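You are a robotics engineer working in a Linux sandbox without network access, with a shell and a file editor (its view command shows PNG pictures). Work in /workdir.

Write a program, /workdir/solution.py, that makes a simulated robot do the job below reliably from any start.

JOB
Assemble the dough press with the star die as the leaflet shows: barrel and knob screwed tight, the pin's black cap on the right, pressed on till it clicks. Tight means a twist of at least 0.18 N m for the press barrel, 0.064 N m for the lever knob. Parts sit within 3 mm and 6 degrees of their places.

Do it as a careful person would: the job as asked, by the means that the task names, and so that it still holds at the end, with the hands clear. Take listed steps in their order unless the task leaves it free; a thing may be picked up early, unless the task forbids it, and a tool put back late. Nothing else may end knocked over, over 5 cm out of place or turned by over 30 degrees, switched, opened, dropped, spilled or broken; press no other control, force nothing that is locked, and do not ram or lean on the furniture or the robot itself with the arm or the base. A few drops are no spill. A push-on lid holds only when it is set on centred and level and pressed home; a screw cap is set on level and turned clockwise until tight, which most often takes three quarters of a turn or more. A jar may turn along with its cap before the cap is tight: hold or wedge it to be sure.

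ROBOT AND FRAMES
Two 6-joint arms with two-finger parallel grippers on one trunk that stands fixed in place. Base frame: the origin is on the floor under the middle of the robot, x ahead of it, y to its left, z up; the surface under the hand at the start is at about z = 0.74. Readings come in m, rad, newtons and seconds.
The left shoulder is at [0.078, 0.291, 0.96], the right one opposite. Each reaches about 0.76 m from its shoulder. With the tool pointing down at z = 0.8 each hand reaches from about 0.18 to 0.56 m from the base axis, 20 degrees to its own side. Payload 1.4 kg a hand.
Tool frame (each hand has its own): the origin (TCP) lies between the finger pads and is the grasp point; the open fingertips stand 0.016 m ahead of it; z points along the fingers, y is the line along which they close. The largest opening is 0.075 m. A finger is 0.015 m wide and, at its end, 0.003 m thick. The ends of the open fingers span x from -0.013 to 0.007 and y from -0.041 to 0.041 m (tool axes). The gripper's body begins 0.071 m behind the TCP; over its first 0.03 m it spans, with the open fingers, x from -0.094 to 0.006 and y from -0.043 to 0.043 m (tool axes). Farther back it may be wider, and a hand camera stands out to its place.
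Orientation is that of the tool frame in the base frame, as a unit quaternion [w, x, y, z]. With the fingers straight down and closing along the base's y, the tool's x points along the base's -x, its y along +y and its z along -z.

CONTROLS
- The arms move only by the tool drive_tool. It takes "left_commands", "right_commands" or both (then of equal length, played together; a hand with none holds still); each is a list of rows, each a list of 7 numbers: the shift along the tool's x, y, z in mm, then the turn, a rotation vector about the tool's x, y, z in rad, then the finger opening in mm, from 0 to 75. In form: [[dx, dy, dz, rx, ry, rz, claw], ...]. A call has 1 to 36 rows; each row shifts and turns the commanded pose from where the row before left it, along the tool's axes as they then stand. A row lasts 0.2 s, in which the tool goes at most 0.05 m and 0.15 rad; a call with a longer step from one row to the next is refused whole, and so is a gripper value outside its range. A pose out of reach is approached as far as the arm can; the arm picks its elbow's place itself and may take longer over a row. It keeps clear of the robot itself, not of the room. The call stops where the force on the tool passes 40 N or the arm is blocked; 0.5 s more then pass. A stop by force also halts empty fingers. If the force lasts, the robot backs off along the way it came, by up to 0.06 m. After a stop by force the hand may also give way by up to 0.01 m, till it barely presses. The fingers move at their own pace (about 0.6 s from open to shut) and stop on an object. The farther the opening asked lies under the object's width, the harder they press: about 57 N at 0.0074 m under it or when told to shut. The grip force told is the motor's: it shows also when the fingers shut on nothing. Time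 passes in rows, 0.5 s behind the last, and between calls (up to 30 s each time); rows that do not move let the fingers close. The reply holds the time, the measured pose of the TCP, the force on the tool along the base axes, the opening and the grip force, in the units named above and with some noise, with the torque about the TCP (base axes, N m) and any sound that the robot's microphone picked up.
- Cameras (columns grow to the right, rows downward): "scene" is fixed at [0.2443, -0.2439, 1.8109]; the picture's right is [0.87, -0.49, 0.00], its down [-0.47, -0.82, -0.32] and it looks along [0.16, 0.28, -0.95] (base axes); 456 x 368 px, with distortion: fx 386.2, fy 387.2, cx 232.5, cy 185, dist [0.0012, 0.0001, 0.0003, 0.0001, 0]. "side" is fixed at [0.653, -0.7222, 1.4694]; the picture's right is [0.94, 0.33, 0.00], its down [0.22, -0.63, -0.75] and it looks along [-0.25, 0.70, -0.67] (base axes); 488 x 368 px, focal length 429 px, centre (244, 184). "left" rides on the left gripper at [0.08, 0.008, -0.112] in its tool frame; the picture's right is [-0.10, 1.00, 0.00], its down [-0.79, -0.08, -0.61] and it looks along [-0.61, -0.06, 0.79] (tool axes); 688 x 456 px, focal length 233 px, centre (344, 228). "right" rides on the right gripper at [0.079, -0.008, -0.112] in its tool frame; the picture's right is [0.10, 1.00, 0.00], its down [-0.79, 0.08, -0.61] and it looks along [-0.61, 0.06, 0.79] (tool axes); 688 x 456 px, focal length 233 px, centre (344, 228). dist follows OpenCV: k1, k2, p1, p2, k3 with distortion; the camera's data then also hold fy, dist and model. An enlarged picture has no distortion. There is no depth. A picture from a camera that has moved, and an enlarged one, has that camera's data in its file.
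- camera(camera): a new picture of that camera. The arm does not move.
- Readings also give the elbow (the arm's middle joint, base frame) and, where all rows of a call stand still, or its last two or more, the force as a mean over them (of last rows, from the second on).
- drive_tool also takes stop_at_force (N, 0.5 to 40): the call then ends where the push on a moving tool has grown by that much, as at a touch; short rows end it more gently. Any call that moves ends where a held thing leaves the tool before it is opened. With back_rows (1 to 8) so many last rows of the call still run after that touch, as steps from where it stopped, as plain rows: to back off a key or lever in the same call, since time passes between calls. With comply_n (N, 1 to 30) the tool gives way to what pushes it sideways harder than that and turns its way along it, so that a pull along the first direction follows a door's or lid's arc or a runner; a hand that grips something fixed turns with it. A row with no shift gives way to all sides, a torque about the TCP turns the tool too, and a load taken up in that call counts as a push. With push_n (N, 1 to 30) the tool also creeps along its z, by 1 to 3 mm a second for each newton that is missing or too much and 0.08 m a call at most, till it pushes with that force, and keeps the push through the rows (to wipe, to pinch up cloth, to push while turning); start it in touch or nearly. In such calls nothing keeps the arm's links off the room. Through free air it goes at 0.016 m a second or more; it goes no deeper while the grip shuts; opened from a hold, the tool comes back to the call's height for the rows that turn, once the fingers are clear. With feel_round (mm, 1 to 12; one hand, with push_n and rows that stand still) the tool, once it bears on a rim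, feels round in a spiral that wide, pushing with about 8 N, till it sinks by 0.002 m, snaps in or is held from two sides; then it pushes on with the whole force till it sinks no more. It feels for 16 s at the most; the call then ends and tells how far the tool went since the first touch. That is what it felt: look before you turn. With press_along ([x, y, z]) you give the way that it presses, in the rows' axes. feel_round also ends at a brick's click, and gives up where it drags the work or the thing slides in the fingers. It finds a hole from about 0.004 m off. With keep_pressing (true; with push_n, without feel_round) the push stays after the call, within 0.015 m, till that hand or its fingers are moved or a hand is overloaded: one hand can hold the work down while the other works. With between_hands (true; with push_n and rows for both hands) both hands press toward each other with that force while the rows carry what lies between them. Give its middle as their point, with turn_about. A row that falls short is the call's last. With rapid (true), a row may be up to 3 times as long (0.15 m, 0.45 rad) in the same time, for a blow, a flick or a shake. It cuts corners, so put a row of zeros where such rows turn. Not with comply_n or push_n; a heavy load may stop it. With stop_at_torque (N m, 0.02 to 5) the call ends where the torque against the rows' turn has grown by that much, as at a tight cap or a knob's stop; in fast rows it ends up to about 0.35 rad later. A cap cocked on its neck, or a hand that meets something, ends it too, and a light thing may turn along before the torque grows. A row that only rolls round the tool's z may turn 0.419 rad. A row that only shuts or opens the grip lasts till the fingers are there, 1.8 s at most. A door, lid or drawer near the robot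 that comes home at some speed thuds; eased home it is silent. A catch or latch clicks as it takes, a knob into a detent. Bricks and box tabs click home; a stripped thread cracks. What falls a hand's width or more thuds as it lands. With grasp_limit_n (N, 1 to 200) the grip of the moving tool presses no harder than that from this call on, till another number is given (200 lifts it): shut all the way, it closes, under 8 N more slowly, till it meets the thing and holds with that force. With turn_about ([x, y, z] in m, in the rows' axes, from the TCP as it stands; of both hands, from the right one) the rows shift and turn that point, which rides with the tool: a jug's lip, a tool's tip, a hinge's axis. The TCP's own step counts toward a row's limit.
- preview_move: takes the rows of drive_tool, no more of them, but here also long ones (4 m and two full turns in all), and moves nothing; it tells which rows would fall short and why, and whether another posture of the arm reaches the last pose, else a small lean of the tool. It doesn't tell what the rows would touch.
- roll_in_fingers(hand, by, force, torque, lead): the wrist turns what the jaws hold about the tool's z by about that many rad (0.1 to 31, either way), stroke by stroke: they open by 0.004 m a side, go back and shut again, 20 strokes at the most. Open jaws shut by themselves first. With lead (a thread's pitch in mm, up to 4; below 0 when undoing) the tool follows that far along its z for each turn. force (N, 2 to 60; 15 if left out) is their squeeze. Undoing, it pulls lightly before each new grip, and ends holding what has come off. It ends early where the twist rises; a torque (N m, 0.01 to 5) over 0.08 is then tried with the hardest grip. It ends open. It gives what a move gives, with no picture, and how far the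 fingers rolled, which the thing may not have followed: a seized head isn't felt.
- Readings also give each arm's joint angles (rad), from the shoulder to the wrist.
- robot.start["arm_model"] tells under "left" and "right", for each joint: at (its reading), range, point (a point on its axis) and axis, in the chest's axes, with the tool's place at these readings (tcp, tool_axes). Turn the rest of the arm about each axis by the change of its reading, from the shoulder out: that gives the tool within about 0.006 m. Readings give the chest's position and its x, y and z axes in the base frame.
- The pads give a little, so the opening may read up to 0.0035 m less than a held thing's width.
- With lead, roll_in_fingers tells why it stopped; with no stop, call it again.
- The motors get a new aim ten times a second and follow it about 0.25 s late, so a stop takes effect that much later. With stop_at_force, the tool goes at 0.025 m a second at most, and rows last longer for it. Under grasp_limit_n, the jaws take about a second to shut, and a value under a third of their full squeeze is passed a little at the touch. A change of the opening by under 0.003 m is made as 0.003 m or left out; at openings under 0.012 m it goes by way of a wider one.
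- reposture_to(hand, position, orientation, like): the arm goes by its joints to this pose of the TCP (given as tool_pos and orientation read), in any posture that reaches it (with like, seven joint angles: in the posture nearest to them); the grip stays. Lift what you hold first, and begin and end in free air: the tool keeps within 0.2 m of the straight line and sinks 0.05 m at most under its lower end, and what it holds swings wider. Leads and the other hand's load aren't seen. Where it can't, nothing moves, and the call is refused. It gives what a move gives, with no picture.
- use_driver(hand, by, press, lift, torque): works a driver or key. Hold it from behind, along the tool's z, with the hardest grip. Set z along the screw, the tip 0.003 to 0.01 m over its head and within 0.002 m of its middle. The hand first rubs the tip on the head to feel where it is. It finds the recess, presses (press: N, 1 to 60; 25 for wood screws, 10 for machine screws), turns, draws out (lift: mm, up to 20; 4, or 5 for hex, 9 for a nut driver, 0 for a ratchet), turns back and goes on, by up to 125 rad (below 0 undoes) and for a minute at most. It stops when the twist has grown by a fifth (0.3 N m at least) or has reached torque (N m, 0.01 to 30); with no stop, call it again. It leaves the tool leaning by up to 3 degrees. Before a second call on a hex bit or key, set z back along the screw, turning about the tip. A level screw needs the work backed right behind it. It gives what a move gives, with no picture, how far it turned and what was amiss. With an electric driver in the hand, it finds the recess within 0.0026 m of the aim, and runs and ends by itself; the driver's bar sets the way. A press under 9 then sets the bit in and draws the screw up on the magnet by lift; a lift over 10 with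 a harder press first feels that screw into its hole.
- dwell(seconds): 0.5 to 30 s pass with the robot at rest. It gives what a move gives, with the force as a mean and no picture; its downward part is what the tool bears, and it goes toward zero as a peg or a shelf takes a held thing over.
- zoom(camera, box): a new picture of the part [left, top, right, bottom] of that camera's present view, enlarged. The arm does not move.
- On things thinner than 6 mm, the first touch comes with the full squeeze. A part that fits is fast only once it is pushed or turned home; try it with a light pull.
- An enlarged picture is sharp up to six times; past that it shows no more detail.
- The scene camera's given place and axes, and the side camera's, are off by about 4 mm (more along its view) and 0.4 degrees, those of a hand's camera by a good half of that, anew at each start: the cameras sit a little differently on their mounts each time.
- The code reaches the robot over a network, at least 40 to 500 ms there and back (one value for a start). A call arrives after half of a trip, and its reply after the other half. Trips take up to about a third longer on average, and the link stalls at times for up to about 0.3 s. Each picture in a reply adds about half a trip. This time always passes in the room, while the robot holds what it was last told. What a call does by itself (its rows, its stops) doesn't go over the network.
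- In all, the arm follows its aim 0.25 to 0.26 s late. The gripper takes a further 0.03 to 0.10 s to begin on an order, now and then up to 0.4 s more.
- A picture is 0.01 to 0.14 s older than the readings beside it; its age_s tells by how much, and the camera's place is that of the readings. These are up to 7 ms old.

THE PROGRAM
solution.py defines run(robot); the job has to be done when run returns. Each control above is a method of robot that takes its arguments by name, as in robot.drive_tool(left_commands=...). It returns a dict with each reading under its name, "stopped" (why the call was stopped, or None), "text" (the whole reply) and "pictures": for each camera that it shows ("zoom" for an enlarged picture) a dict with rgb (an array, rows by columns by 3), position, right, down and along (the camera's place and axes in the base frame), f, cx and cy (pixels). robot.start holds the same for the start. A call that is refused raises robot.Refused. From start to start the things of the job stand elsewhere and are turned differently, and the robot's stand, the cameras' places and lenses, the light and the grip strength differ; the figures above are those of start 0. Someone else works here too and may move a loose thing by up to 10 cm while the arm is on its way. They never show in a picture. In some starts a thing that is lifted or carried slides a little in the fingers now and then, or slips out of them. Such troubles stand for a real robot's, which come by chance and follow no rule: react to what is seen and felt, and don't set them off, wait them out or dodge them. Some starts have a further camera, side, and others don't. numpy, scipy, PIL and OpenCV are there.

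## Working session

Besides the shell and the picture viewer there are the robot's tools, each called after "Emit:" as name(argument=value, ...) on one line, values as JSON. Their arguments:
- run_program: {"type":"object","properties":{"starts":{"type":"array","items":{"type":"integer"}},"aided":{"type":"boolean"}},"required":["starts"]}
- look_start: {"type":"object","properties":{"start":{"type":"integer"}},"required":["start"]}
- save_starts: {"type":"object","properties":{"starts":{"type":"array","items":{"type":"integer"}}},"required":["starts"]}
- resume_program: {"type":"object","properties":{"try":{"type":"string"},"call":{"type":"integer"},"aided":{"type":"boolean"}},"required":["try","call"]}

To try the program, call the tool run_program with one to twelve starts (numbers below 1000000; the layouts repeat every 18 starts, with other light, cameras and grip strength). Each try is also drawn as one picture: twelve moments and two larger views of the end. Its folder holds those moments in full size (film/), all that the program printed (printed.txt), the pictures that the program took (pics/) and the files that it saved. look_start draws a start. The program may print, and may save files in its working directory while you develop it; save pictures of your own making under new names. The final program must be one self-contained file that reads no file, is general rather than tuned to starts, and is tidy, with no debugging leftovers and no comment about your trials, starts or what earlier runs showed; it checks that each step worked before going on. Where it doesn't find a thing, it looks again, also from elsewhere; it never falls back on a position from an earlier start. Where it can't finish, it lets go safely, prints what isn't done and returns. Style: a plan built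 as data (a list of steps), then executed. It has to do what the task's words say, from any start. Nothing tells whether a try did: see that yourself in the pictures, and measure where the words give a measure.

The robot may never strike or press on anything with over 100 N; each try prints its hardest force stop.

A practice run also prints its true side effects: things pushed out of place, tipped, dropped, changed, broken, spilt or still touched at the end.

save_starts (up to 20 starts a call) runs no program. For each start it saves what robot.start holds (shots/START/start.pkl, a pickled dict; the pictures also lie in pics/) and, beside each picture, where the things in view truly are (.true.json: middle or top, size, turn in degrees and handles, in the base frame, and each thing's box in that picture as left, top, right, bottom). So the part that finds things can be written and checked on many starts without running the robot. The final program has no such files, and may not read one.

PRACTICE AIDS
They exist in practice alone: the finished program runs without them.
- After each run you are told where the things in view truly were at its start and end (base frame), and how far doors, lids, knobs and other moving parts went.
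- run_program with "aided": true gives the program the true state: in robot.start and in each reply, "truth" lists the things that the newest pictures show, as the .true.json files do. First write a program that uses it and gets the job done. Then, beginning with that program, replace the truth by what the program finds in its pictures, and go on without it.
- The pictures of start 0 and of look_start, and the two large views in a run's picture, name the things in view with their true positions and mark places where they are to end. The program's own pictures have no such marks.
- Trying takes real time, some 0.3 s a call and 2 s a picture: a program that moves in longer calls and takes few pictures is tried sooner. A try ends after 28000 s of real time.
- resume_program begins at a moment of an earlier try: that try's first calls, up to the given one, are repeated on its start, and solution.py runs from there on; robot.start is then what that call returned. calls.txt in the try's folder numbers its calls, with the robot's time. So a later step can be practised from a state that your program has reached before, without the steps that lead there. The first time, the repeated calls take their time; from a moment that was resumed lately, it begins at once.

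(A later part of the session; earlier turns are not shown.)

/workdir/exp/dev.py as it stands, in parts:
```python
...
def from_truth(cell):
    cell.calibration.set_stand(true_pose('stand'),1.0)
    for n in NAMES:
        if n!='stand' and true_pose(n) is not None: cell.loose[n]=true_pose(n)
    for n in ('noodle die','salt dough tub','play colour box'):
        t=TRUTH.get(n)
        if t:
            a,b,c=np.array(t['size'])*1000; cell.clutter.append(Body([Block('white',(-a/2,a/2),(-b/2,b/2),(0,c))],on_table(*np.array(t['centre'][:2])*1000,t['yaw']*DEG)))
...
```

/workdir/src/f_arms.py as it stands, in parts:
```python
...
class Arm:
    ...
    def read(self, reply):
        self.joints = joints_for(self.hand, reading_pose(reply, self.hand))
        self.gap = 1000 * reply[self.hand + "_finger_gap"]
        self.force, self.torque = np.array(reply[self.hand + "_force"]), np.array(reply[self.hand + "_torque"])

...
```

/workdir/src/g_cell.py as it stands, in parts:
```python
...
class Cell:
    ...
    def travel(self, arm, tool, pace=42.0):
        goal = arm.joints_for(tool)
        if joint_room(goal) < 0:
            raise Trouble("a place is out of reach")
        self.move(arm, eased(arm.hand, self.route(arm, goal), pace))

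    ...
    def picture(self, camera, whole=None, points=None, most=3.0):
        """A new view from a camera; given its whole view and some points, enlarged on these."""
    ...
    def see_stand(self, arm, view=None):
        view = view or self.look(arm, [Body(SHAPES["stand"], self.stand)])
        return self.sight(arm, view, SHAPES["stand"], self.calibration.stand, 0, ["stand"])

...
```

```bash
cd /workdir; cat exp/dev.py exp/calib.py exp/e4.py exp/e5.py; cat tools/bp.py tools/build.py tools/lib.py tools/refit.py tools/mont.py; cat runs/009_start0/calls.txt | cut -c1-200
```

```text
import pickle, time, os, sys, traceback
from PIL import Image
np.set_printoptions(precision=2,suppress=True,linewidth=200)
LOG=open('log.txt','w')
T0=time.time(); NOW=[0.0]; CALLS=[0]; TRUTH={}
def log(*a): print(f'[{CALLS[0]} {NOW[0]:.0f}s]',*a,file=LOG,flush=True)
def v6(v): return np.array(v)*[1,1,1,1/DEG,1/DEG,1/DEG]
NAMES={'stand':'press stand','dish':'catch dish','die':'star die','barrel':'press barrel','piston':'press piston','lever':'press lever','block':'pin block','cap':'pin cap','knob':'lever knob','pin':'pivot pin'}
class Spy:
    def __init__(s,r):
        s.r=r; s.start=r.start; s.Refused=r.Refused; s.take(r.start)
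    def take(s,rep):
        if 'time_s' in rep: NOW[0]=rep['time_s']
        for t in rep.get('truth') or []: TRUTH[t['name']]=t
    def __getattr__(s,n):
        f=getattr(s.r,n)
        def call(**k):
            CALLS[0]+=1; rep=f(**k); s.take(rep); s.last=rep
            if rep.get('stopped'): log('STOP',n,rep['stopped'][:110])
            for line in rep.get('text','').split('\n'):
                if n not in('camera','zoom') and not line.startswith(('left','right','time','chest','truth','stopped in')) and line.strip(): log('  text:',line[:300])
            return rep
        return call
def true_pose(name,truth=None):
    t=(truth or TRUTH).get(NAMES[name])
    if t is None: return None
    c=np.array(t['centre'])*1000; yaw=t['yaw']*DEG
    if name=='barrel' and t['tilt']>45:
        return shift(c[0],c[1],TABLE_Z+25.6)@turn(EZ,yaw)@turn(EY,93*DEG)@shift(z=-35)
    if name=='pin': return on_table(c[0],c[1])@shift(z=5)
    return on_table(c[0],c[1],yaw)
def from_truth(cell):
    cell.calibration.set_stand(true_pose('stand'),1.0)
    for n in NAMES:
        if n!='stand' and true_pose(n) is not None: cell.loose[n]=true_pose(n)
    for n in ('noodle die','salt dough tub','play colour box'):
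        t=TRUTH.get(n)
        if t:
            a,b,c=np.array(t['size'])*1000; cell.clutter.append(Body([Block('white',(-a/2,a/2),(-b/2,b/2),(0,c))],on_table(*np.array(t['centre'][:2])*1000,t['yaw']*DEG)))
def draw(view,bodies,others=(),scale=1):
    im=cv2.resize(view.rgb,None,fx=scale,fy=scale,interpolation=cv2.INTER_CUBIC).clip(0,255).astype(np.uint8)
    for b in bodies:
        o=Outline(view,b,list(others),4,4.0)
        if not len(o.points): continue
        g,m=o.nearest(np.zeros(len(o.points)),1.5)
        for p,mm,w in zip(o.pixels,m,o.worth):
            c=((0,255,0) if w==1 else (0,255,255)) if mm>0.25 else (255,0,255)
            cv2.circle(im,tuple(np.rint(((p+.5)*scale-.5)*16).astype(int)),14,c,-1,cv2.LINE_AA,4)
    return im
os.makedirs('fits',exist_ok=True); NFIT=[0]; QUIET=[False]
_fit=Fit.__init__
def fit_init(s,views,body,modes,others=(),*a,**k):
    _fit(s,views,body,modes,others,*a,**k)
    if QUIET[0]: return
    name=next((n for n,sh in SHAPES.items() if sh is body.shapes),'x'); NFIT[0]+=1
    tag=f'{NFIT[0]:03d}_{name}'
    log('   fit',tag,f'sup {s.support:.2f} cov {s.cover:.2f} n {s.count} f {views[0].f[0]:.0f}','moved',v6(step_between(body.at,s.at)).round(1),'sd',v6(np.sqrt(np.diag(s.remaining))).round(1))
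    Image.fromarray(draw(views[0],[Body(body.shapes,s.at)],others)).save(f'fits/{tag}.jpg',quality=88)
    v=views[0]
    pickle.dump(dict(rgb=v.rgb.astype(np.uint8),at=v.at,f=v.f,centre=v.centre,table=v.table,name=name,guess=body.at,modes=modes,result=s.at,
        others=[(next((n for n,sh in SHAPES.items() if sh is o.shapes),None) or ('hand',float(o.shapes[-2].corners[:,1].min()*2)),o.at) for o in others]),open(f'fits/{tag}.pkl','wb'))
Fit.__init__=fit_init
def save(cell,tag):
    d=dict(state=cell.calibration.state,cov=cell.calibration.covariance,loose=cell.loose,mounted=cell.mounted,tc=cell.table_colours,truth=TRUTH,calls=CALLS[0],
           clutter=[(c.shapes[0].low,c.shapes[0].high,c.at) if isinstance(c,Body) else c.__dict__ for c in cell.clutter],
           pics={k:{**p,'rgb':p['rgb']} for k,p in cell.robot.start['pictures'].items()},
           arms={h:dict(aim=a.aim,claw=a.claw,part=a.part,load=None if a.load is None else a.load.at,mount=a.mount,joints=a.joints,gap=a.gap) for h,a in cell.arms.items()},last=cell.robot.last if False else None,start={k:v for k,v in cell.robot.start.items() if k!='pictures'})
    pickle.dump(d,open(f'cp_{tag}.pkl','wb')); log('CHECKPOINT',tag,'call',CALLS[0])
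def restore(robot,path,cls):
    d=pickle.load(open(path,'rb')); robot.start={**d['start'],'pictures':d['pics']}; cell=cls(robot); CALLS[0]=d['calls']; TRUTH.update(d['truth'])
    cell.calibration.state,cell.calibration.covariance,cell.loose,cell.mounted,cell.table_colours=d['state'],d['cov'],d['loose'],d['mounted'],d['tc']
    for c in d['clutter']:
        if isinstance(c,tuple): cell.clutter.append(Body([Block('white',*zip(c[0],c[1]))],c[2]))
        else: o=Clutter.__new__(Clutter); o.__dict__.update(c); cell.clutter.append(o)
    for h,a in d['arms'].items():
        arm=cell.arms[h]; arm.aim,arm.claw,arm.part,arm.mount,arm.joints,arm.gap=a['aim'],a['claw'],a['part'],a['mount'],a['joints'],a['gap']
        arm.load=None if a['load'] is None else Body(SHAPES[a['part']],a['load'])
    return cell
def lookouts(cell,arm,target):
    out=[]
    heading=np.arctan2(target[1]-300*SIDES[arm.hand],target[0]-60)
    for dy,pitch,lean,d in itertools.product(np.arange(-45,46,15),np.arange(0,51,10),(-20,0,20),(110,150,200)):
        out.append(shift(*target)@down(heading+dy*DEG,pitch*DEG,lean*DEG)@shift(20,0,-d))
    out=np.array(out); q=arm.joints_for(out); out=out[(joint_room(q)>0.15)&(np.abs(np.nan_to_num(q[:,5]))<1.3)]; return out
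def calibrate(cell):
    for arm in cell.arms.values():
        park(cell,cell.other(arm))
        c=lookouts(cell,arm,carry(cell.stand,[0,10,70])); q=arm.joints_for(c)
        ok=np.minimum(*cell.clearance(arm,q))>24; c,q=c[ok],q[ok]
        seen=[np.median(q,0)]
        for k in range(3):
            d=np.min([np.linalg.norm(q-s,axis=1) for s in seen],0); i=d.argmin() if k==0 else d.argmax(); seen.append(q[i])
            cell.travel(arm,c[i]); r=cell.see_stand(arm)
def where(cell,arm,stand,tag):
    d=invert(stand)@arm.tool@arm.load.at
    log(tag,'part in stand',d[:3,3],'axis',d[:3,2]/DEG,'F',arm.force,'T',arm.torque,'gap',arm.gap)
def snap(cell,tag,point,r=60,cams=('side','scene')):
    for cam in cams:
        if cam not in cell.robot.start['pictures']: continue
        v=cell.picture(cam,View(cell.robot.start['pictures'][cam]),point+r*np.r_[np.eye(3),-np.eye(3)],6)
        Image.fromarray(v.rgb.astype(np.uint8)).save(f'fits/s{CALLS[0]:03d}_{tag}_{cam}.jpg',quality=90)
def observe(cell,arm,target,pitches,headings=None,d=(50,70,100),park_other=False):
    out=[];cost=[]
    heading=np.arctan2(target[1]-300*SIDES[arm.hand],target[0]-60)
    hs=heading+np.arange(-75,76,15)*DEG if headings is None else np.array(headings)*DEG
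    for (i,h),(k,pitch),dd,x in itertools.product(enumerate(hs),enumerate(pitches),d,(10,40)):
        out.append(shift(*target)@down(h,pitch*DEG)@shift(-x,0,-dd)); cost.append(k*1.0+dd*0.01+x*0.005+(abs(h-heading) if headings is None else i*0.7))
    out=np.array(out); q=arm.joints_for(out); ok=joint_room(q)>0.1; out,q,cost=out[ok],q[ok],np.array(cost)[ok]
    if not len(q): log('no view'); return False
    ok=np.minimum(*cell.clearance(arm,q))>14
    if not ok.any(): log('no view'); return False
    cell.travel(arm,out[ok][cost[ok].argmin()]); return True
def run(robot):
    robot=Spy(robot); cell=Cell(robot); from_truth(cell); calibrate(cell); save(cell,'cal')
    # dish
    arm=fetch(cell,'dish',shift(0,-52,BASE_TOP),np.array([0,-25,30.]))
    stand=align(cell,arm,shift(0,-72,BASE_TOP+5),within=1.0); where(cell,arm,stand,'aligned')
    p=arm.line(tool_for(arm,stand@shift(0,-70,BASE_TOP+1.2)),2); p=np.r_[p,arm.line(tool_for(arm,stand@shift(0,-52,BASE_TOP+.5)),3,start=tool_for(arm,stand@shift(0,-70,BASE_TOP+1.2)))]
    cell.move(arm,arm.rocked(p,0.003)); where(cell,arm,stand,'slid'); snap(cell,'dish',carry(stand,[0,-40,40]))
    cell.mounted['dish']=shift(0,-52,BASE_TOP); let_go(cell,arm,68,stand[:3,:3]@[0,-25,40])
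    at=cell.see_mounted(arm,'dish',cell.mounted['dish']); log(at); save(cell,'dishdown')
    # die
    arm=fetch(cell,'die',shift(0,NECK_Y,NECK_TOP-3),np.array([0,0,30.]))
    stand=align(cell,arm,shift(0,NECK_Y,NECK_TOP+5)); where(cell,arm,stand,'aligned'); snap(cell,'die',carry(stand,[0,NECK_Y,90]),40)
    for z in (2,-1,-4,-7):
        cell.move(arm,arm.rocked(arm.line(tool_for(arm,stand@shift(0,NECK_Y,NECK_TOP+z)),0.8),0.003)); where(cell,arm,stand,f'down {z}')
    snap(cell,'die2',carry(stand,[0,NECK_Y,90]),40)
    cell.mounted['die']=shift(0,NECK_Y,NECK_TOP-6); let_go(cell,arm,56,30*EZ)
    at=cell.see_mounted(arm,'die',cell.mounted['die']); log(at); save(cell,'die')
    arm=fetch(cell,'barrel',shift(0,NECK_Y,NECK_TOP),np.array([0,0,35.])); save(cell,'barrelheld')
    stand=align(cell,arm,shift(0,NECK_Y,NECK_TOP+14)); where(cell,arm,stand,'aligned'); snap(cell,'barrel',carry(stand,[0,NECK_Y,100]),50); save(cell,'barrelaligned')
    for z in (10,7,4,1,-2,-5,-8):
        cell.move(arm,arm.rocked(arm.line(tool_for(arm,stand@shift(0,NECK_Y,NECK_TOP+z)),0.8),0.003)); where(cell,arm,stand,f'down {z}')
    snap(cell,'barrel2',carry(stand,[0,NECK_Y,100]),50)
    log('real',time.time()-T0)
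def run(robot):
    robot=Spy(robot); cell=Cell(robot); from_truth(cell); calibrate(cell); save(cell,'cal')
    left,right=cell.arms.values()
    for arm,target,pitches,hs,r in [(left,(0,PIVOT_Y,PIVOT_Z),(65,55,45),(-70,-60,-50),28),(right,(0,PIVOT_Y,PIVOT_Z),(65,55,45),(70,60,50),28),(left,(0,PIVOT_Y,PIVOT_Z),(40,50),(0,-10),28),(left,(0,NECK_Y,78),(60,50),None,34),(left,(0,NECK_Y,78),(20,30),None,34),(left,(0,-10,22),(55,50),(0,-10,-20),42)]:
        park(cell,cell.other(arm)); p=carry(cell.stand,target)
        if observe(cell,arm,p,pitches,hs):
            s=cell.see_stand(arm); v=cell.picture(arm.hand,cell.blank_view(arm),p+r*np.r_[np.eye(3),-np.eye(3)],6); v.at=cell.calibration.camera(arm)
            Fit([v],Body(SHAPES['stand'],s),freedom(.3,.05),cell.hiding(['stand']),search=False)
    for name in ('die','cap','knob','piston','pin','lever','barrel'):
      try:
        home=cell.loose[name]; H=HANDLING[name]
        st=Stances(cell,name,home,H.lift*EZ,H.wide); c=Carry(cell,name,st,st,st.marks,home); arm=c.arm; other=cell.other(arm); park(cell,other)
        log('==',name,arm.hand,c.mark)
        if not pick(cell,c): log('no pick'); continue
        log('gap',arm.gap,'in hand vs plan',v6(step_between(invert(c.hold),arm.load.at)))
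        air=shift(400,60*SIDES[arm.hand],940)@turn(EZ,0)@(home if name=='barrel' else np.eye(4))
        if name=='barrel': air=shift(400,-60,940)@turn(EZ,-110*DEG)@turn(EY,90*DEG)
        if name=='lever': air=shift(400,60,960)@turn(EZ,np.pi/2*np.sign(c.hold[1,0]) if 0 else 0); air=max((shift(400,90,960)@turn(EZ,a*DEG) for a in range(0,360,30)),key=lambda a:comfort(arm.joints_for(a@c.hold))+0.0)
        tools=air@H.rolls@c.hold; G=tools[comfort(arm.joints_for(tools)).argmax()]; cell.travel(arm,G); cell.see_load(arm)
        for pitches in ((68,60),(100,90,80)):
            b=Body(SHAPES[name],arm.tool@arm.load.at); p=b.corners().mean(0) if name!='lever' else carry(b.at,[0,72,10])
            if observe(cell,other,p,pitches):
                v=cell.look(other,[b],6,6); Fit([v],b,freedom(3,1),cell.hiding([name]))
        park(cell,other)
        if name=='pin':
            go_alone(cell,arm,shift(z=60)@c.end); cell.settle(arm,shift(z=50)@c.end); continue_=1
            cell.move(arm,arm.rocked(arm.line(tool_for(arm,shift(z=3)@home),2.5),0.004)); cell.loose[name]=home; let_go(cell,arm,H.wide,HOVER*EZ)
        else: put_down(cell,c)
      except Trouble as e: log('TROUBLE',e)
    log('real',time.time()-T0)
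# helpers for offline work
from lib import *
import json,pickle
from PIL import Image
def loadpic(p):
    j=json.load(open(p.replace('.png','.json'))); j['rgb']=np.array(Image.open(p).convert('RGB')); return j
def truthT(t):
    T=turn(EZ,t['yaw']*DEG); T[:3,3]=np.array(t['centre'])*1000; T[2,3]=740; return T
def truth_of(s):
    st=pickle.load(open(f'/workdir/shots/{s}/start.pkl','rb'))
    T={}
    for f in glob.glob(f'/workdir/shots/{s}/pics/*.true.json'):
        for t in json.load(open(f))['things']: T[t['name']]=t
    return T
def campose(p): return pose(Rotation.from_matrix(np.array([p['right'],p['down'],p['along']]).T).as_matrix(),np.array(p['position'])*1000)
def draw(view,bodies,others=(),scale=2,crop=None,marks=True):
    im=cv2.resize(view.rgb,None,fx=scale,fy=scale,interpolation=cv2.INTER_CUBIC).clip(0,255).astype(np.uint8)
    for b in bodies:
        o=Outline(view,b,[x for x in list(bodies)+list(others) if x is not b],4,3.0)
        if not len(o.points): continue
        g,m=o.nearest(np.zeros(len(o.points)),1.5)
        for p,mm,w in zip(o.pixels,m,o.worth):
            c=((0,255,0) if w==1 else (0,255,255)) if mm>0.25 else (255,0,255)
            cv2.circle(im,tuple(np.rint(((p+.5)*scale-.5)*16).astype(int)),14,c,-1,cv2.LINE_AA,4)
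    if crop is not None:
        P=np.concatenate([view.pixels(b.corners()) for b in bodies]); lo=np.maximum(P.min(0)-crop,0)*scale; hi=np.minimum(P.max(0)+crop,view.size)*scale
        im=im[int(lo[1]):int(hi[1]),int(lo[0]):int(hi[0])]
    return im
def sheet(ims,cols,out='/workdir/view/a.png',cell=None):
    ims=[i for i in ims if i.size]
    if cell: ims=[cv2.resize(i,None,fx=min(cell[0]/i.shape[1],cell[1]/i.shape[0]),fy=min(cell[0]/i.shape[1],cell[1]/i.shape[0]),interpolation=cv2.INTER_AREA) for i in ims]
    w=max(i.shape[1] for i in ims);h=max(i.shape[0] for i in ims);rows=(len(ims)+cols-1)//cols
    M=np.zeros((h*rows,w*cols,3),np.uint8)
    for k,i in enumerate(ims): M[(k//cols)*h:(k//cols)*h+i.shape[0],(k%cols)*w:(k%cols)*w+i.shape[1]]=i
    Image.fromarray(M).save(out)
def read_pose(r,h):
    w,x,y,z=r[h+'_orientation']
    return pose(Rotation.from_quat([x,y,z,w]).as_matrix(),np.array(r[h+'_tool_pos'])*1000)
def v6(v): return np.array(v)*[1,1,1,1/DEG,1/DEG,1/DEG]
def raw_points(shapes,eye,step):
    return np.concatenate([e[0] for s in shapes for e in s.edges(eye,step)])
def fit_dims(make,dims,free,items,rounds=((10,5),(8,3),(6,2),(5,1.5),(4,1.2),(4,1)),prior=3.0):
    """items: dicts with view, at, modes, others"""
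    d=dict(dims)
    for reach,width in rounds:
        H=np.eye(len(free))/prior**2; b=np.array([(dims[k]-d[k])/prior**2 for k in free]); sup=[]
        for it in items:
            v=it['view']; sh=make(d)
            f=Fit([v],Body(sh,it['at']),it['modes'],it['others'],search=False); it['at']=f.at; sup.append(f.support)
            body=Body(sh,f.at); o=Outline(v,body,it['others'],reach)
            if len(o.points)<10: continue
            eye=carry(invert(f.at),v.eye); step=max(4*np.linalg.norm(body.corners().mean(0)-v.eye)/v.f[0],0.8)
            P0=raw_points(sh,eye,step)
            from scipy.spatial import cKDTree
            idx=cKDTree(P0).query(o.points)[1]
            J=[]
            for k in free:
                for eps in (1e-4,-1e-4):
                    P1=raw_points(make({**d,k:d[k]+eps}),eye,step)
                    if P1.shape==P0.shape and np.abs(P1-P0).max()<0.01: break
                else: P1=P0
                J.append(((v.pixels(carry(f.at,P1[idx]))-o.pixels)*o.normals).sum(1)/eps)
            J=np.array(J).T; R=o.rates(f.at,it['modes']); g,m=o.nearest(np.zeros(len(idx)),width); w=m*o.worth/(width*1.5)**2
            Hrr=np.linalg.inv(R.T@(R*w[:,None])+np.eye(R.shape[1])*0.1); Hjr=J.T@(R*w[:,None])
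            H+=J.T@(J*w[:,None])-Hjr@Hrr@Hjr.T; b+=J.T@(w*g)-Hjr@Hrr@(R.T@(w*g))
        x=np.linalg.solve(H,b)
        for k,dx in zip(free,x): d[k]+=dx*1.3
        print(round(np.mean(sup),3),{k:round(float(d[k]),2) for k in free})
    print('sd',dict(zip(free,np.sqrt(np.diag(np.linalg.inv(H))).round(2).tolist())))
    return d
def loadfit(p):
    d=pickle.load(open(p,'rb')); v=View.__new__(View); v.rgb=d['rgb'].astype(np.float32); v.at,v.f,v.centre,v.table=d['at'],d['f'],d['centre'],d['table']; v.size=np.array(v.rgb.shape[1::-1])
    d['view']=v; d['others']=[Body(hand_shapes(n[1]) if isinstance(n,tuple) else SHAPES[n],at) for n,at in d['others']]; d['path']=p
    return d
import sys,glob
# build.py [extra files...]  -> solution.py ; "only=abc" limits the parts
only=[a[5:] for a in sys.argv[1:] if a.startswith('only=')]
out=[a[4:] for a in sys.argv[1:] if a.startswith('out=')]
parts=sorted(glob.glob('/workdir/src/?_*.py'))
if only: parts=[p for p in parts if p.split('/')[-1][0] in only[0]]
txt=''.join(open(p).read() for p in parts)
for f in sys.argv[1:]:
    if '=' not in f: txt+='\n\n'+open(f).read()
open(out[0] if out else '/workdir/solution.py','w').write(txt)
import glob
for _p in sorted(glob.glob('/workdir/src/?_*.py')):
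    exec(compile(open(_p).read(),_p,'exec'),globals())
np.set_printoptions(precision=2,suppress=True,linewidth=170)
from bp import *
import sys,time
ims=[]
for p in sys.argv[2:]:
    d=loadfit(p); v=d['view']; t=time.time(); f=Fit([v],Body(SHAPES[d['name']],d['guess']),d['modes'],d['others'])
    print(p[-24:],f'sup {f.support:.2f} cov {f.cover:.2f} shown {f.shown:.2f} n {f.count}',v6(step_between(d['result'],f.at)).round(1),f'{time.time()-t:.2f}s')
    im=draw(v,[Body(f.shapes,f.at)],d['others'],1,crop=25); ims.append(im)
c=int(sys.argv[1])
if c: sheet(ims,c,cell=(1500//c,1000//c))
import sys
from PIL import Image, ImageDraw
# usage: mont.py out cols scale files...
out=sys.argv[1]; cols=int(sys.argv[2]); sc=float(sys.argv[3]); fs=sys.argv[4:]
ims=[Image.open(f).convert('RGB') for f in fs]
ims=[i.resize((int(i.width*sc),int(i.height*sc)),Image.LANCZOS) for i in ims]
w=max(i.width for i in ims); h=max(i.height for i in ims)
rows=(len(ims)+cols-1)//cols
M=Image.new('RGB',(w*cols,h*rows))
for k,i in enumerate(ims):
    d=ImageDraw.Draw(i); t='/'.join(fs[k].split('/')[-3:]).replace('/pics','').replace('.png','')
    d.rectangle([0,0,6*len(t)+4,11],fill=(0,0,0)); d.text((2,0),t,fill=(255,255,0))
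    M.paste(i,((k%cols)*w,(k//cols)*h))
M.save(out)
1 1.5 s drive_tool
2 3.8 s drive_tool
3 4.0 s zoom
4 7.1 s drive_tool
5 7.3 s zoom
6 12.9 s drive_tool
7 13.1 s zoom
8 16.6 s drive_tool
9 19.8 s drive_tool
10 20.1 s zoom
11 22.9 s drive_tool
12 23.2 s zoom
13 27.7 s drive_tool
14 27.9 s zoom
15 32.0 s drive_tool
16 35.6 s drive_tool
17 35.8 s zoom
18 36.3 s zoom
```

View /workdir/runs/009_start0/film.png

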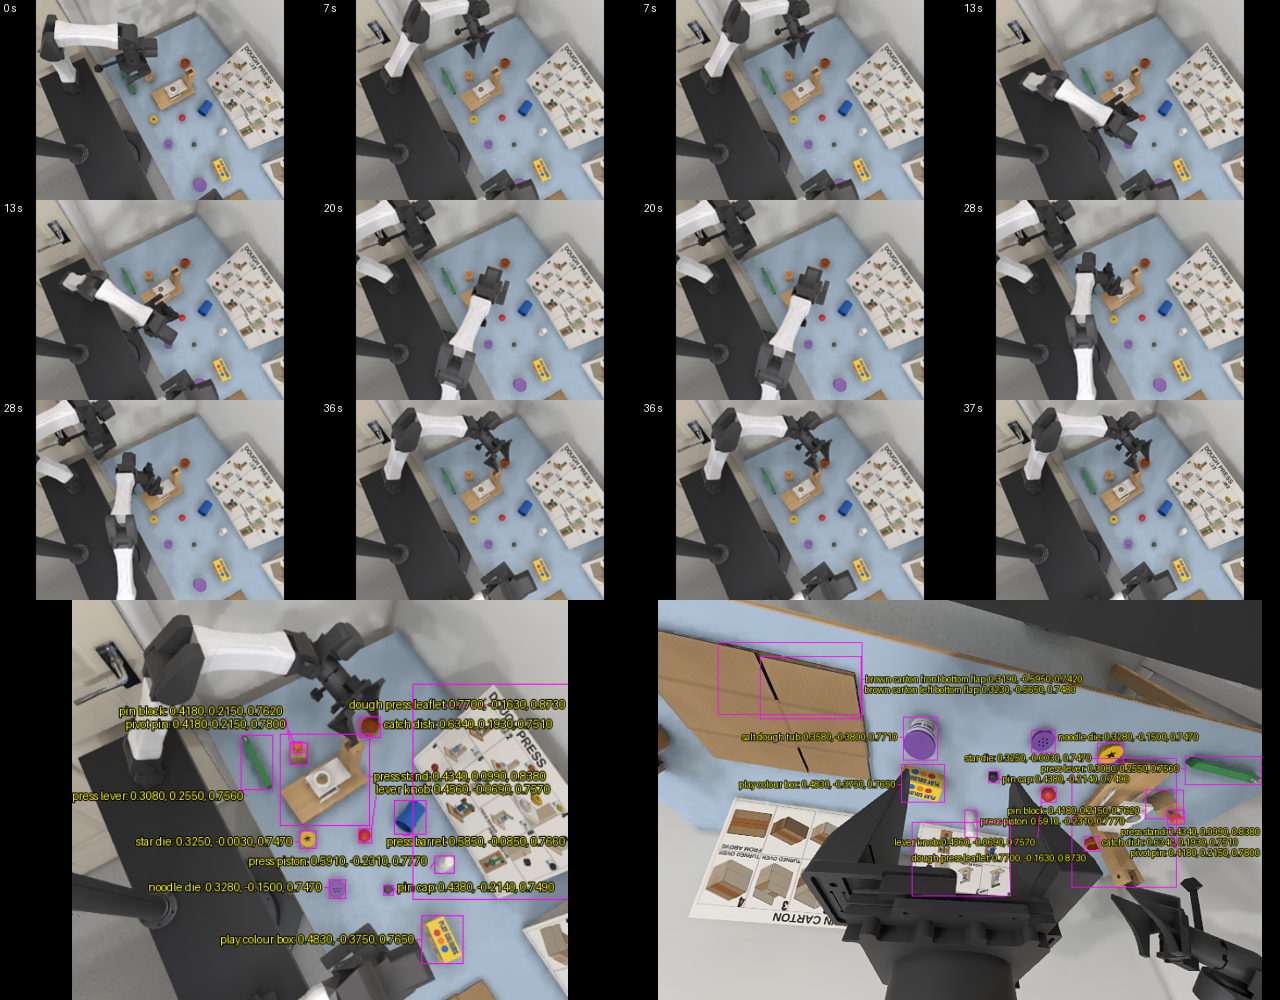

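```bash
cd /workdir; ls runs/009_start0 runs/009_start0/film; head -12 runs/008_start0/log.txt | cut -c1-200; head -8 runs/008_start0/calls.txt; python3 tools/mont.py view/a.png 3 1 $(ls runs/009_start0/film/* | head -6)
```

```text
runs/009_start0:
calls.txt
cp_cal.pkl
film
film.png
fits
log.txt
pics
printed.txt
solution.py

runs/009_start0/film:
00_0s.png
01_7s.png
02_7s.png
03_13s.png
04_13s.png
05_20s.png
06_20s.png
07_28s.png
08_28s.png
09_36s.png
10_36s.png
11_37s.png
[3 4s]    fit 001_stand sup 0.86 n 685 f 380 moved [14.7  9.6 17.9  3.7 -2.5  1.2] sd [0.2 0.2 0.3 0.2 0.1 0.1]
[5 7s]    fit 002_stand sup 0.77 n 580 f 420 moved [-5.  -2.4 -5.8 -0.2  0.  -0.1] sd [0.5 0.3 0.2 0.1 0.2 0.2]
[7 12s]    fit 003_stand sup 0.90 n 683 f 425 moved [ 2.6  2.   9.   0.5  0.1 -0.3] sd [0.2 0.4 0.2 0.1 0.1 0.1]
[10 19s]    fit 004_stand sup 0.88 n 717 f 371 moved [-6.4 -5.  -0.2 -2.   2.4 -2.9] sd [0.2 0.2 0.2 0.1 0.1 0.1]
[12 22s]    fit 005_stand sup 0.72 n 392 f 366 moved [ 0.3  0.3  4.9  0.  -0.5  0.6] sd [0.3 0.6 0.2 0.2 0.2 0.2]
[14 27s]    fit 006_stand sup 0.78 n 672 f 333 moved [ 2.5 -1.4 -3.5 -0.   0.1  0.5] sd [0.3 0.1 0.1 0.1 0.1 0.2]
[14 27s] CHECKPOINT cal call 14
[16 31s]    fit 007_dish sup 0.55 n 462 f 699 moved [ 3.1  1.3 -2.2  0.1 -0.2  0. ] sd [0.2 0.2 0.2 0.1 0.1 5. ]
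[21 41s]    fit 008_dish sup 0.48 n 508 f 699 moved [-5.   3.7  0.8 -0.5  0.3 -0.2] sd [0.3 0.2 0.1 0.1 0.1 0.7]
[24 54s]    fit 009_stand sup 0.62 n 191 f 321 moved [-2.1 -1.7  2.1  0.2 -0.1  0.1] sd [0.5 0.6 0.2 0.2 0.2 0.2]
[25 54s]    fit 010_dish sup 0.49 n 494 f 697 moved [-0.   0.3 -1.8 -0.1 -0.  -0. ] sd [0.2 0.2 0.1 0.1 0.1 0.7]
[29 63s]    fit 011_stand sup 0.52 n 199 f 343 moved [-0.1 -0.1 -0.4  0.1 -0.   0. ] sd [0.3 0.5 0.3 0.2 0.2 0.2]
1 1.5 s drive_tool
2 3.7 s drive_tool
3 4.0 s zoom
4 6.8 s drive_tool
5 7.1 s zoom
6 12.3 s drive_tool
7 12.6 s zoom
8 16.0 s drive_tool
```

View /workdir/view/a.png

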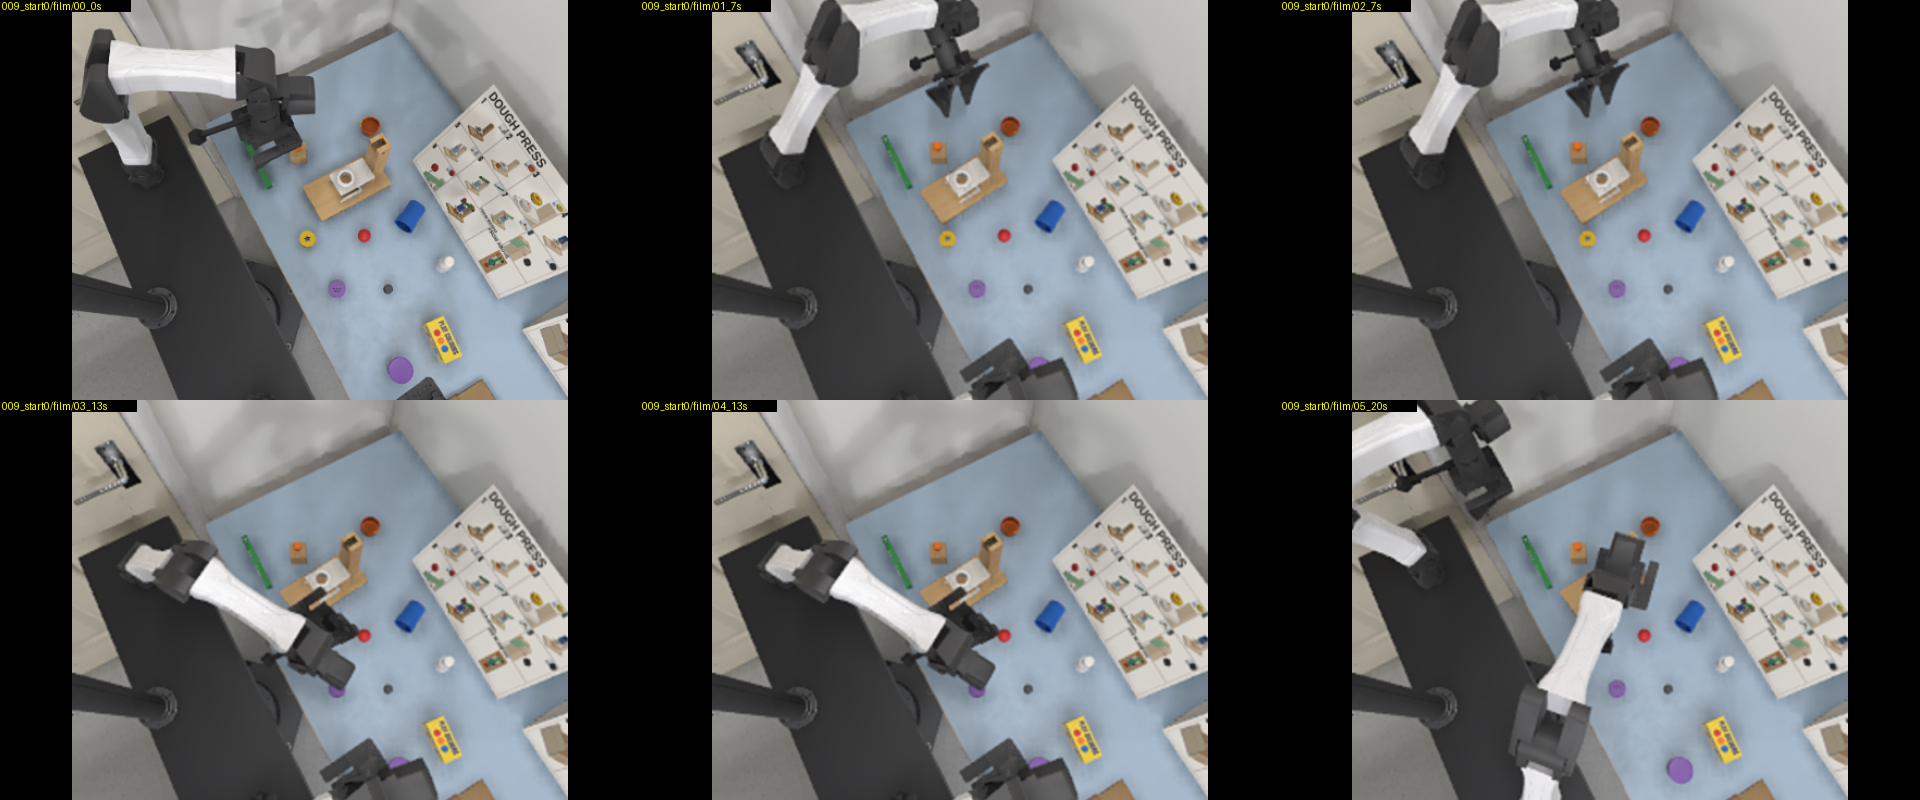

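```bash
cd /workdir; ls runs/009_start0/pics | head; cat runs/009_start0/printed.txt | tail -20; python3 tools/mont.py view/a.png 2 1 runs/008_start0/fits/001_stand.jpg runs/009_start0/fits/001_stand.jpg
```

```text
000_left.json
000_left.png
000_right.json
000_right.png
000_scene.json
000_scene.png
000_side.json
000_side.png
003_zoom.json
003_zoom.png
  File "solution.py", line 1381, in run
    Fit([v],Body(SHAPES['stand'],s),freedom(.3,.05),cell.hiding(['stand']),search=False)
    ~~~^^^^^^^^^^^^^^^^^^^^^^^^^^^^^^^^^^^^^^^^^^^^^^^^^^^^^^^^^^^^^^^^^^^^^^^^^^^^^^^^^
  File "solution.py", line 1310, in fit_init
    _fit(s,views,body,modes,others,*a,**k)
    ~~~~^^^^^^^^^^^^^^^^^^^^^^^^^^^^^^^^^^
  File "solution.py", line 620, in __init__
    self.refine(reach, widths)
    ~~~~~~~~~~~^^^^^^^^^^^^^^^
  File "solution.py", line 657, in refine
    outlines = self.outlines(reach)
  File "solution.py", line 633, in outlines
    found = [Outline(view, Body(self.shapes, self.at), self.others, reach, spacing) for view in self.views]
                                             ^^^^^^^
  File "solution.py", line 626, in at
    return self.guess @ step_pose(self.amounts @ self.modes)
           ~~~~~~~~~~~^~~~~~~~~~~~~~~~~~~~~~~~~~~~~~~~~~~~~~
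ValueError: matmul: Input operand 0 does not have enough dimensions (has 0, gufunc core with signature (n?,k),(k,m?)->(n?,m?) requires 1)
```

View /workdir/view/a.png

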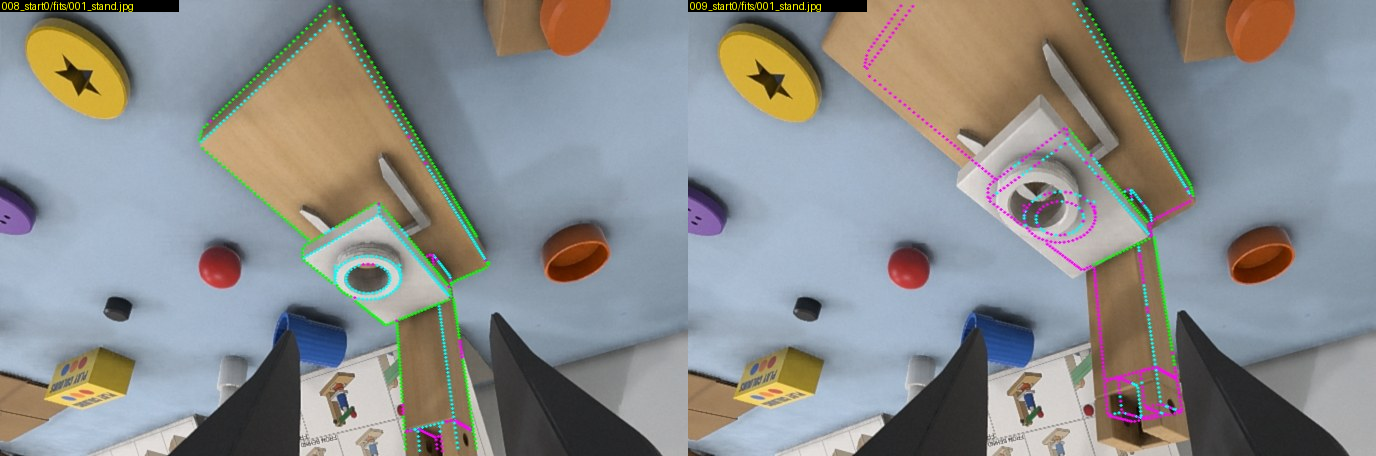

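```bash
cd /workdir; python3 - <<'E'
import re
p='exp/calib.py'; s=open(p).read()
s=s.replace("cell.travel(arm,c[i]); r=cell.see_stand(arm)","""cell.travel(arm,c[i])
            if k==0 and arm.hand=='left' and TRUTH:
                cell.picture('scene'); cell.clutter.clear(); from_truth(cell)
            r=cell.see_stand(arm)""")
open(p,'w').write(s)
p='exp/e5.py'; s=open(p).read()
s=s.replace("s=cell.see_stand(arm); v=","s=cell.see_stand(arm); s=cell.stand if s is None else s; v=")
open(p,'w').write(s)
E
python3 tools/build.py exp/dev.py exp/calib.py exp/e5.py
```

```text
(no output)
```

Emit:
run_program(starts=[0], aided=true)

```text
start 0: the program ran to its end; ended at 316 s after 172 calls; force stops 0; side effects: press block tipped; press barrel is still touched; picture: runs/010_start0/film.png
truly, at the start (base frame, m): press stand middle [0.488, 0.072, 0.837], turned -90.0 degrees; catch dish middle [0.634, 0.193, 0.751], turned 121.0 degrees; star die middle [0.325, -0.003, 0.747], turned 147.0 degrees; press piston middle [0.591, -0.231, 0.777], turned -70.0 degrees; press lever middle [0.308, 0.255, 0.756], turned 178.0 degrees; pivot pin middle [0.418, 0.215, 0.78], turned 63.0 degrees; press barrel middle [0.585, -0.085, 0.766], turned 24.0 degrees; pin cap middle [0.438, -0.214, 0.749], turned -80.0 degrees; lever knob middle [0.456, -0.069, 0.757], turned 126.0 degrees; salt dough tub middle [0.358, -0.38, 0.771], turned -78.0 degrees; pin block middle [0.418, 0.215, 0.762], turned -117.0 degrees; brown carton left bottom flap middle [0.323, -0.565, 0.748], turned to 0.0 degrees (shut 90.0, open 0.0); brown carton front bottom flap middle [0.319, -0.595, 0.742], turned to 0.0 degrees (shut 90.0, open 0.0); brown carton left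 wall middle [0.403, -0.565, 0.748], turned to 2.0 degrees (shut 90.0, open 0.0); play colour box middle [0.483, -0.375, 0.765], turned -97.0 degrees; brown carton middle [0.403, -0.595, 0.742], turned -90.0 degrees
truly, at the end (base frame, m): press stand middle [0.488, 0.072, 0.837], turned -90.0 degrees; catch dish middle [0.634, 0.193, 0.751], turned 121.0 degrees; star die middle [0.328, -0.002, 0.747], turned 146.0 degrees; press piston middle [0.593, -0.231, 0.777], turned -70.0 degrees; press lever middle [0.317, 0.254, 0.756], turned 177.0 degrees; pivot pin middle [0.443, 0.219, 0.748], turned 116.0 degrees; press barrel middle [0.577, -0.087, 0.795], turned 29.0 degrees; pin cap middle [0.429, -0.216, 0.749], turned -81.0 degrees; lever knob middle [0.463, -0.064, 0.757], turned 126.0 degrees; dough press leaflet middle [0.77, -0.163, 0.873], turned -93.0 degrees; door lever middle [0.089, 0.522, 1.021], turned to -0.0 degrees (shut 0.0, open 40.0); noodle die middle [0.328, -0.15, 0.747], turned 90.0 degrees; play colour box middle [0.483, -0.375, 0.765], turned -97.0 degrees; pin block middle [0.394, 0.221, 0.762], turned -111.0 degrees; salt dough tub middle [0.358, -0.38, 0.771], turned -78.0 degrees
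truly, parts that move: brown carton left bottom flap turns from 90 (shut) to 0 (open) degrees: 0 at the start, 0 to 0 on the way, 0 at the end; brown carton front bottom flap turns from 90 (shut) to 0 (open) degrees: 0 at the start, 0 to 0 on the way, 0 at the end; brown carton left wall turns from 90 (shut) to 0 (open) degrees: 2 at the start, 2 to 2 on the way, 2 at the end; door lever turns from 0 (shut) to 40 (open) degrees: -0 at the start, -0 to -0 on the way, -0 at the end; brown carton left top flap turns from 90 (shut) to 0 (open) degrees: 0 at the start, 0 to 0 on the way, 0 at the end
```

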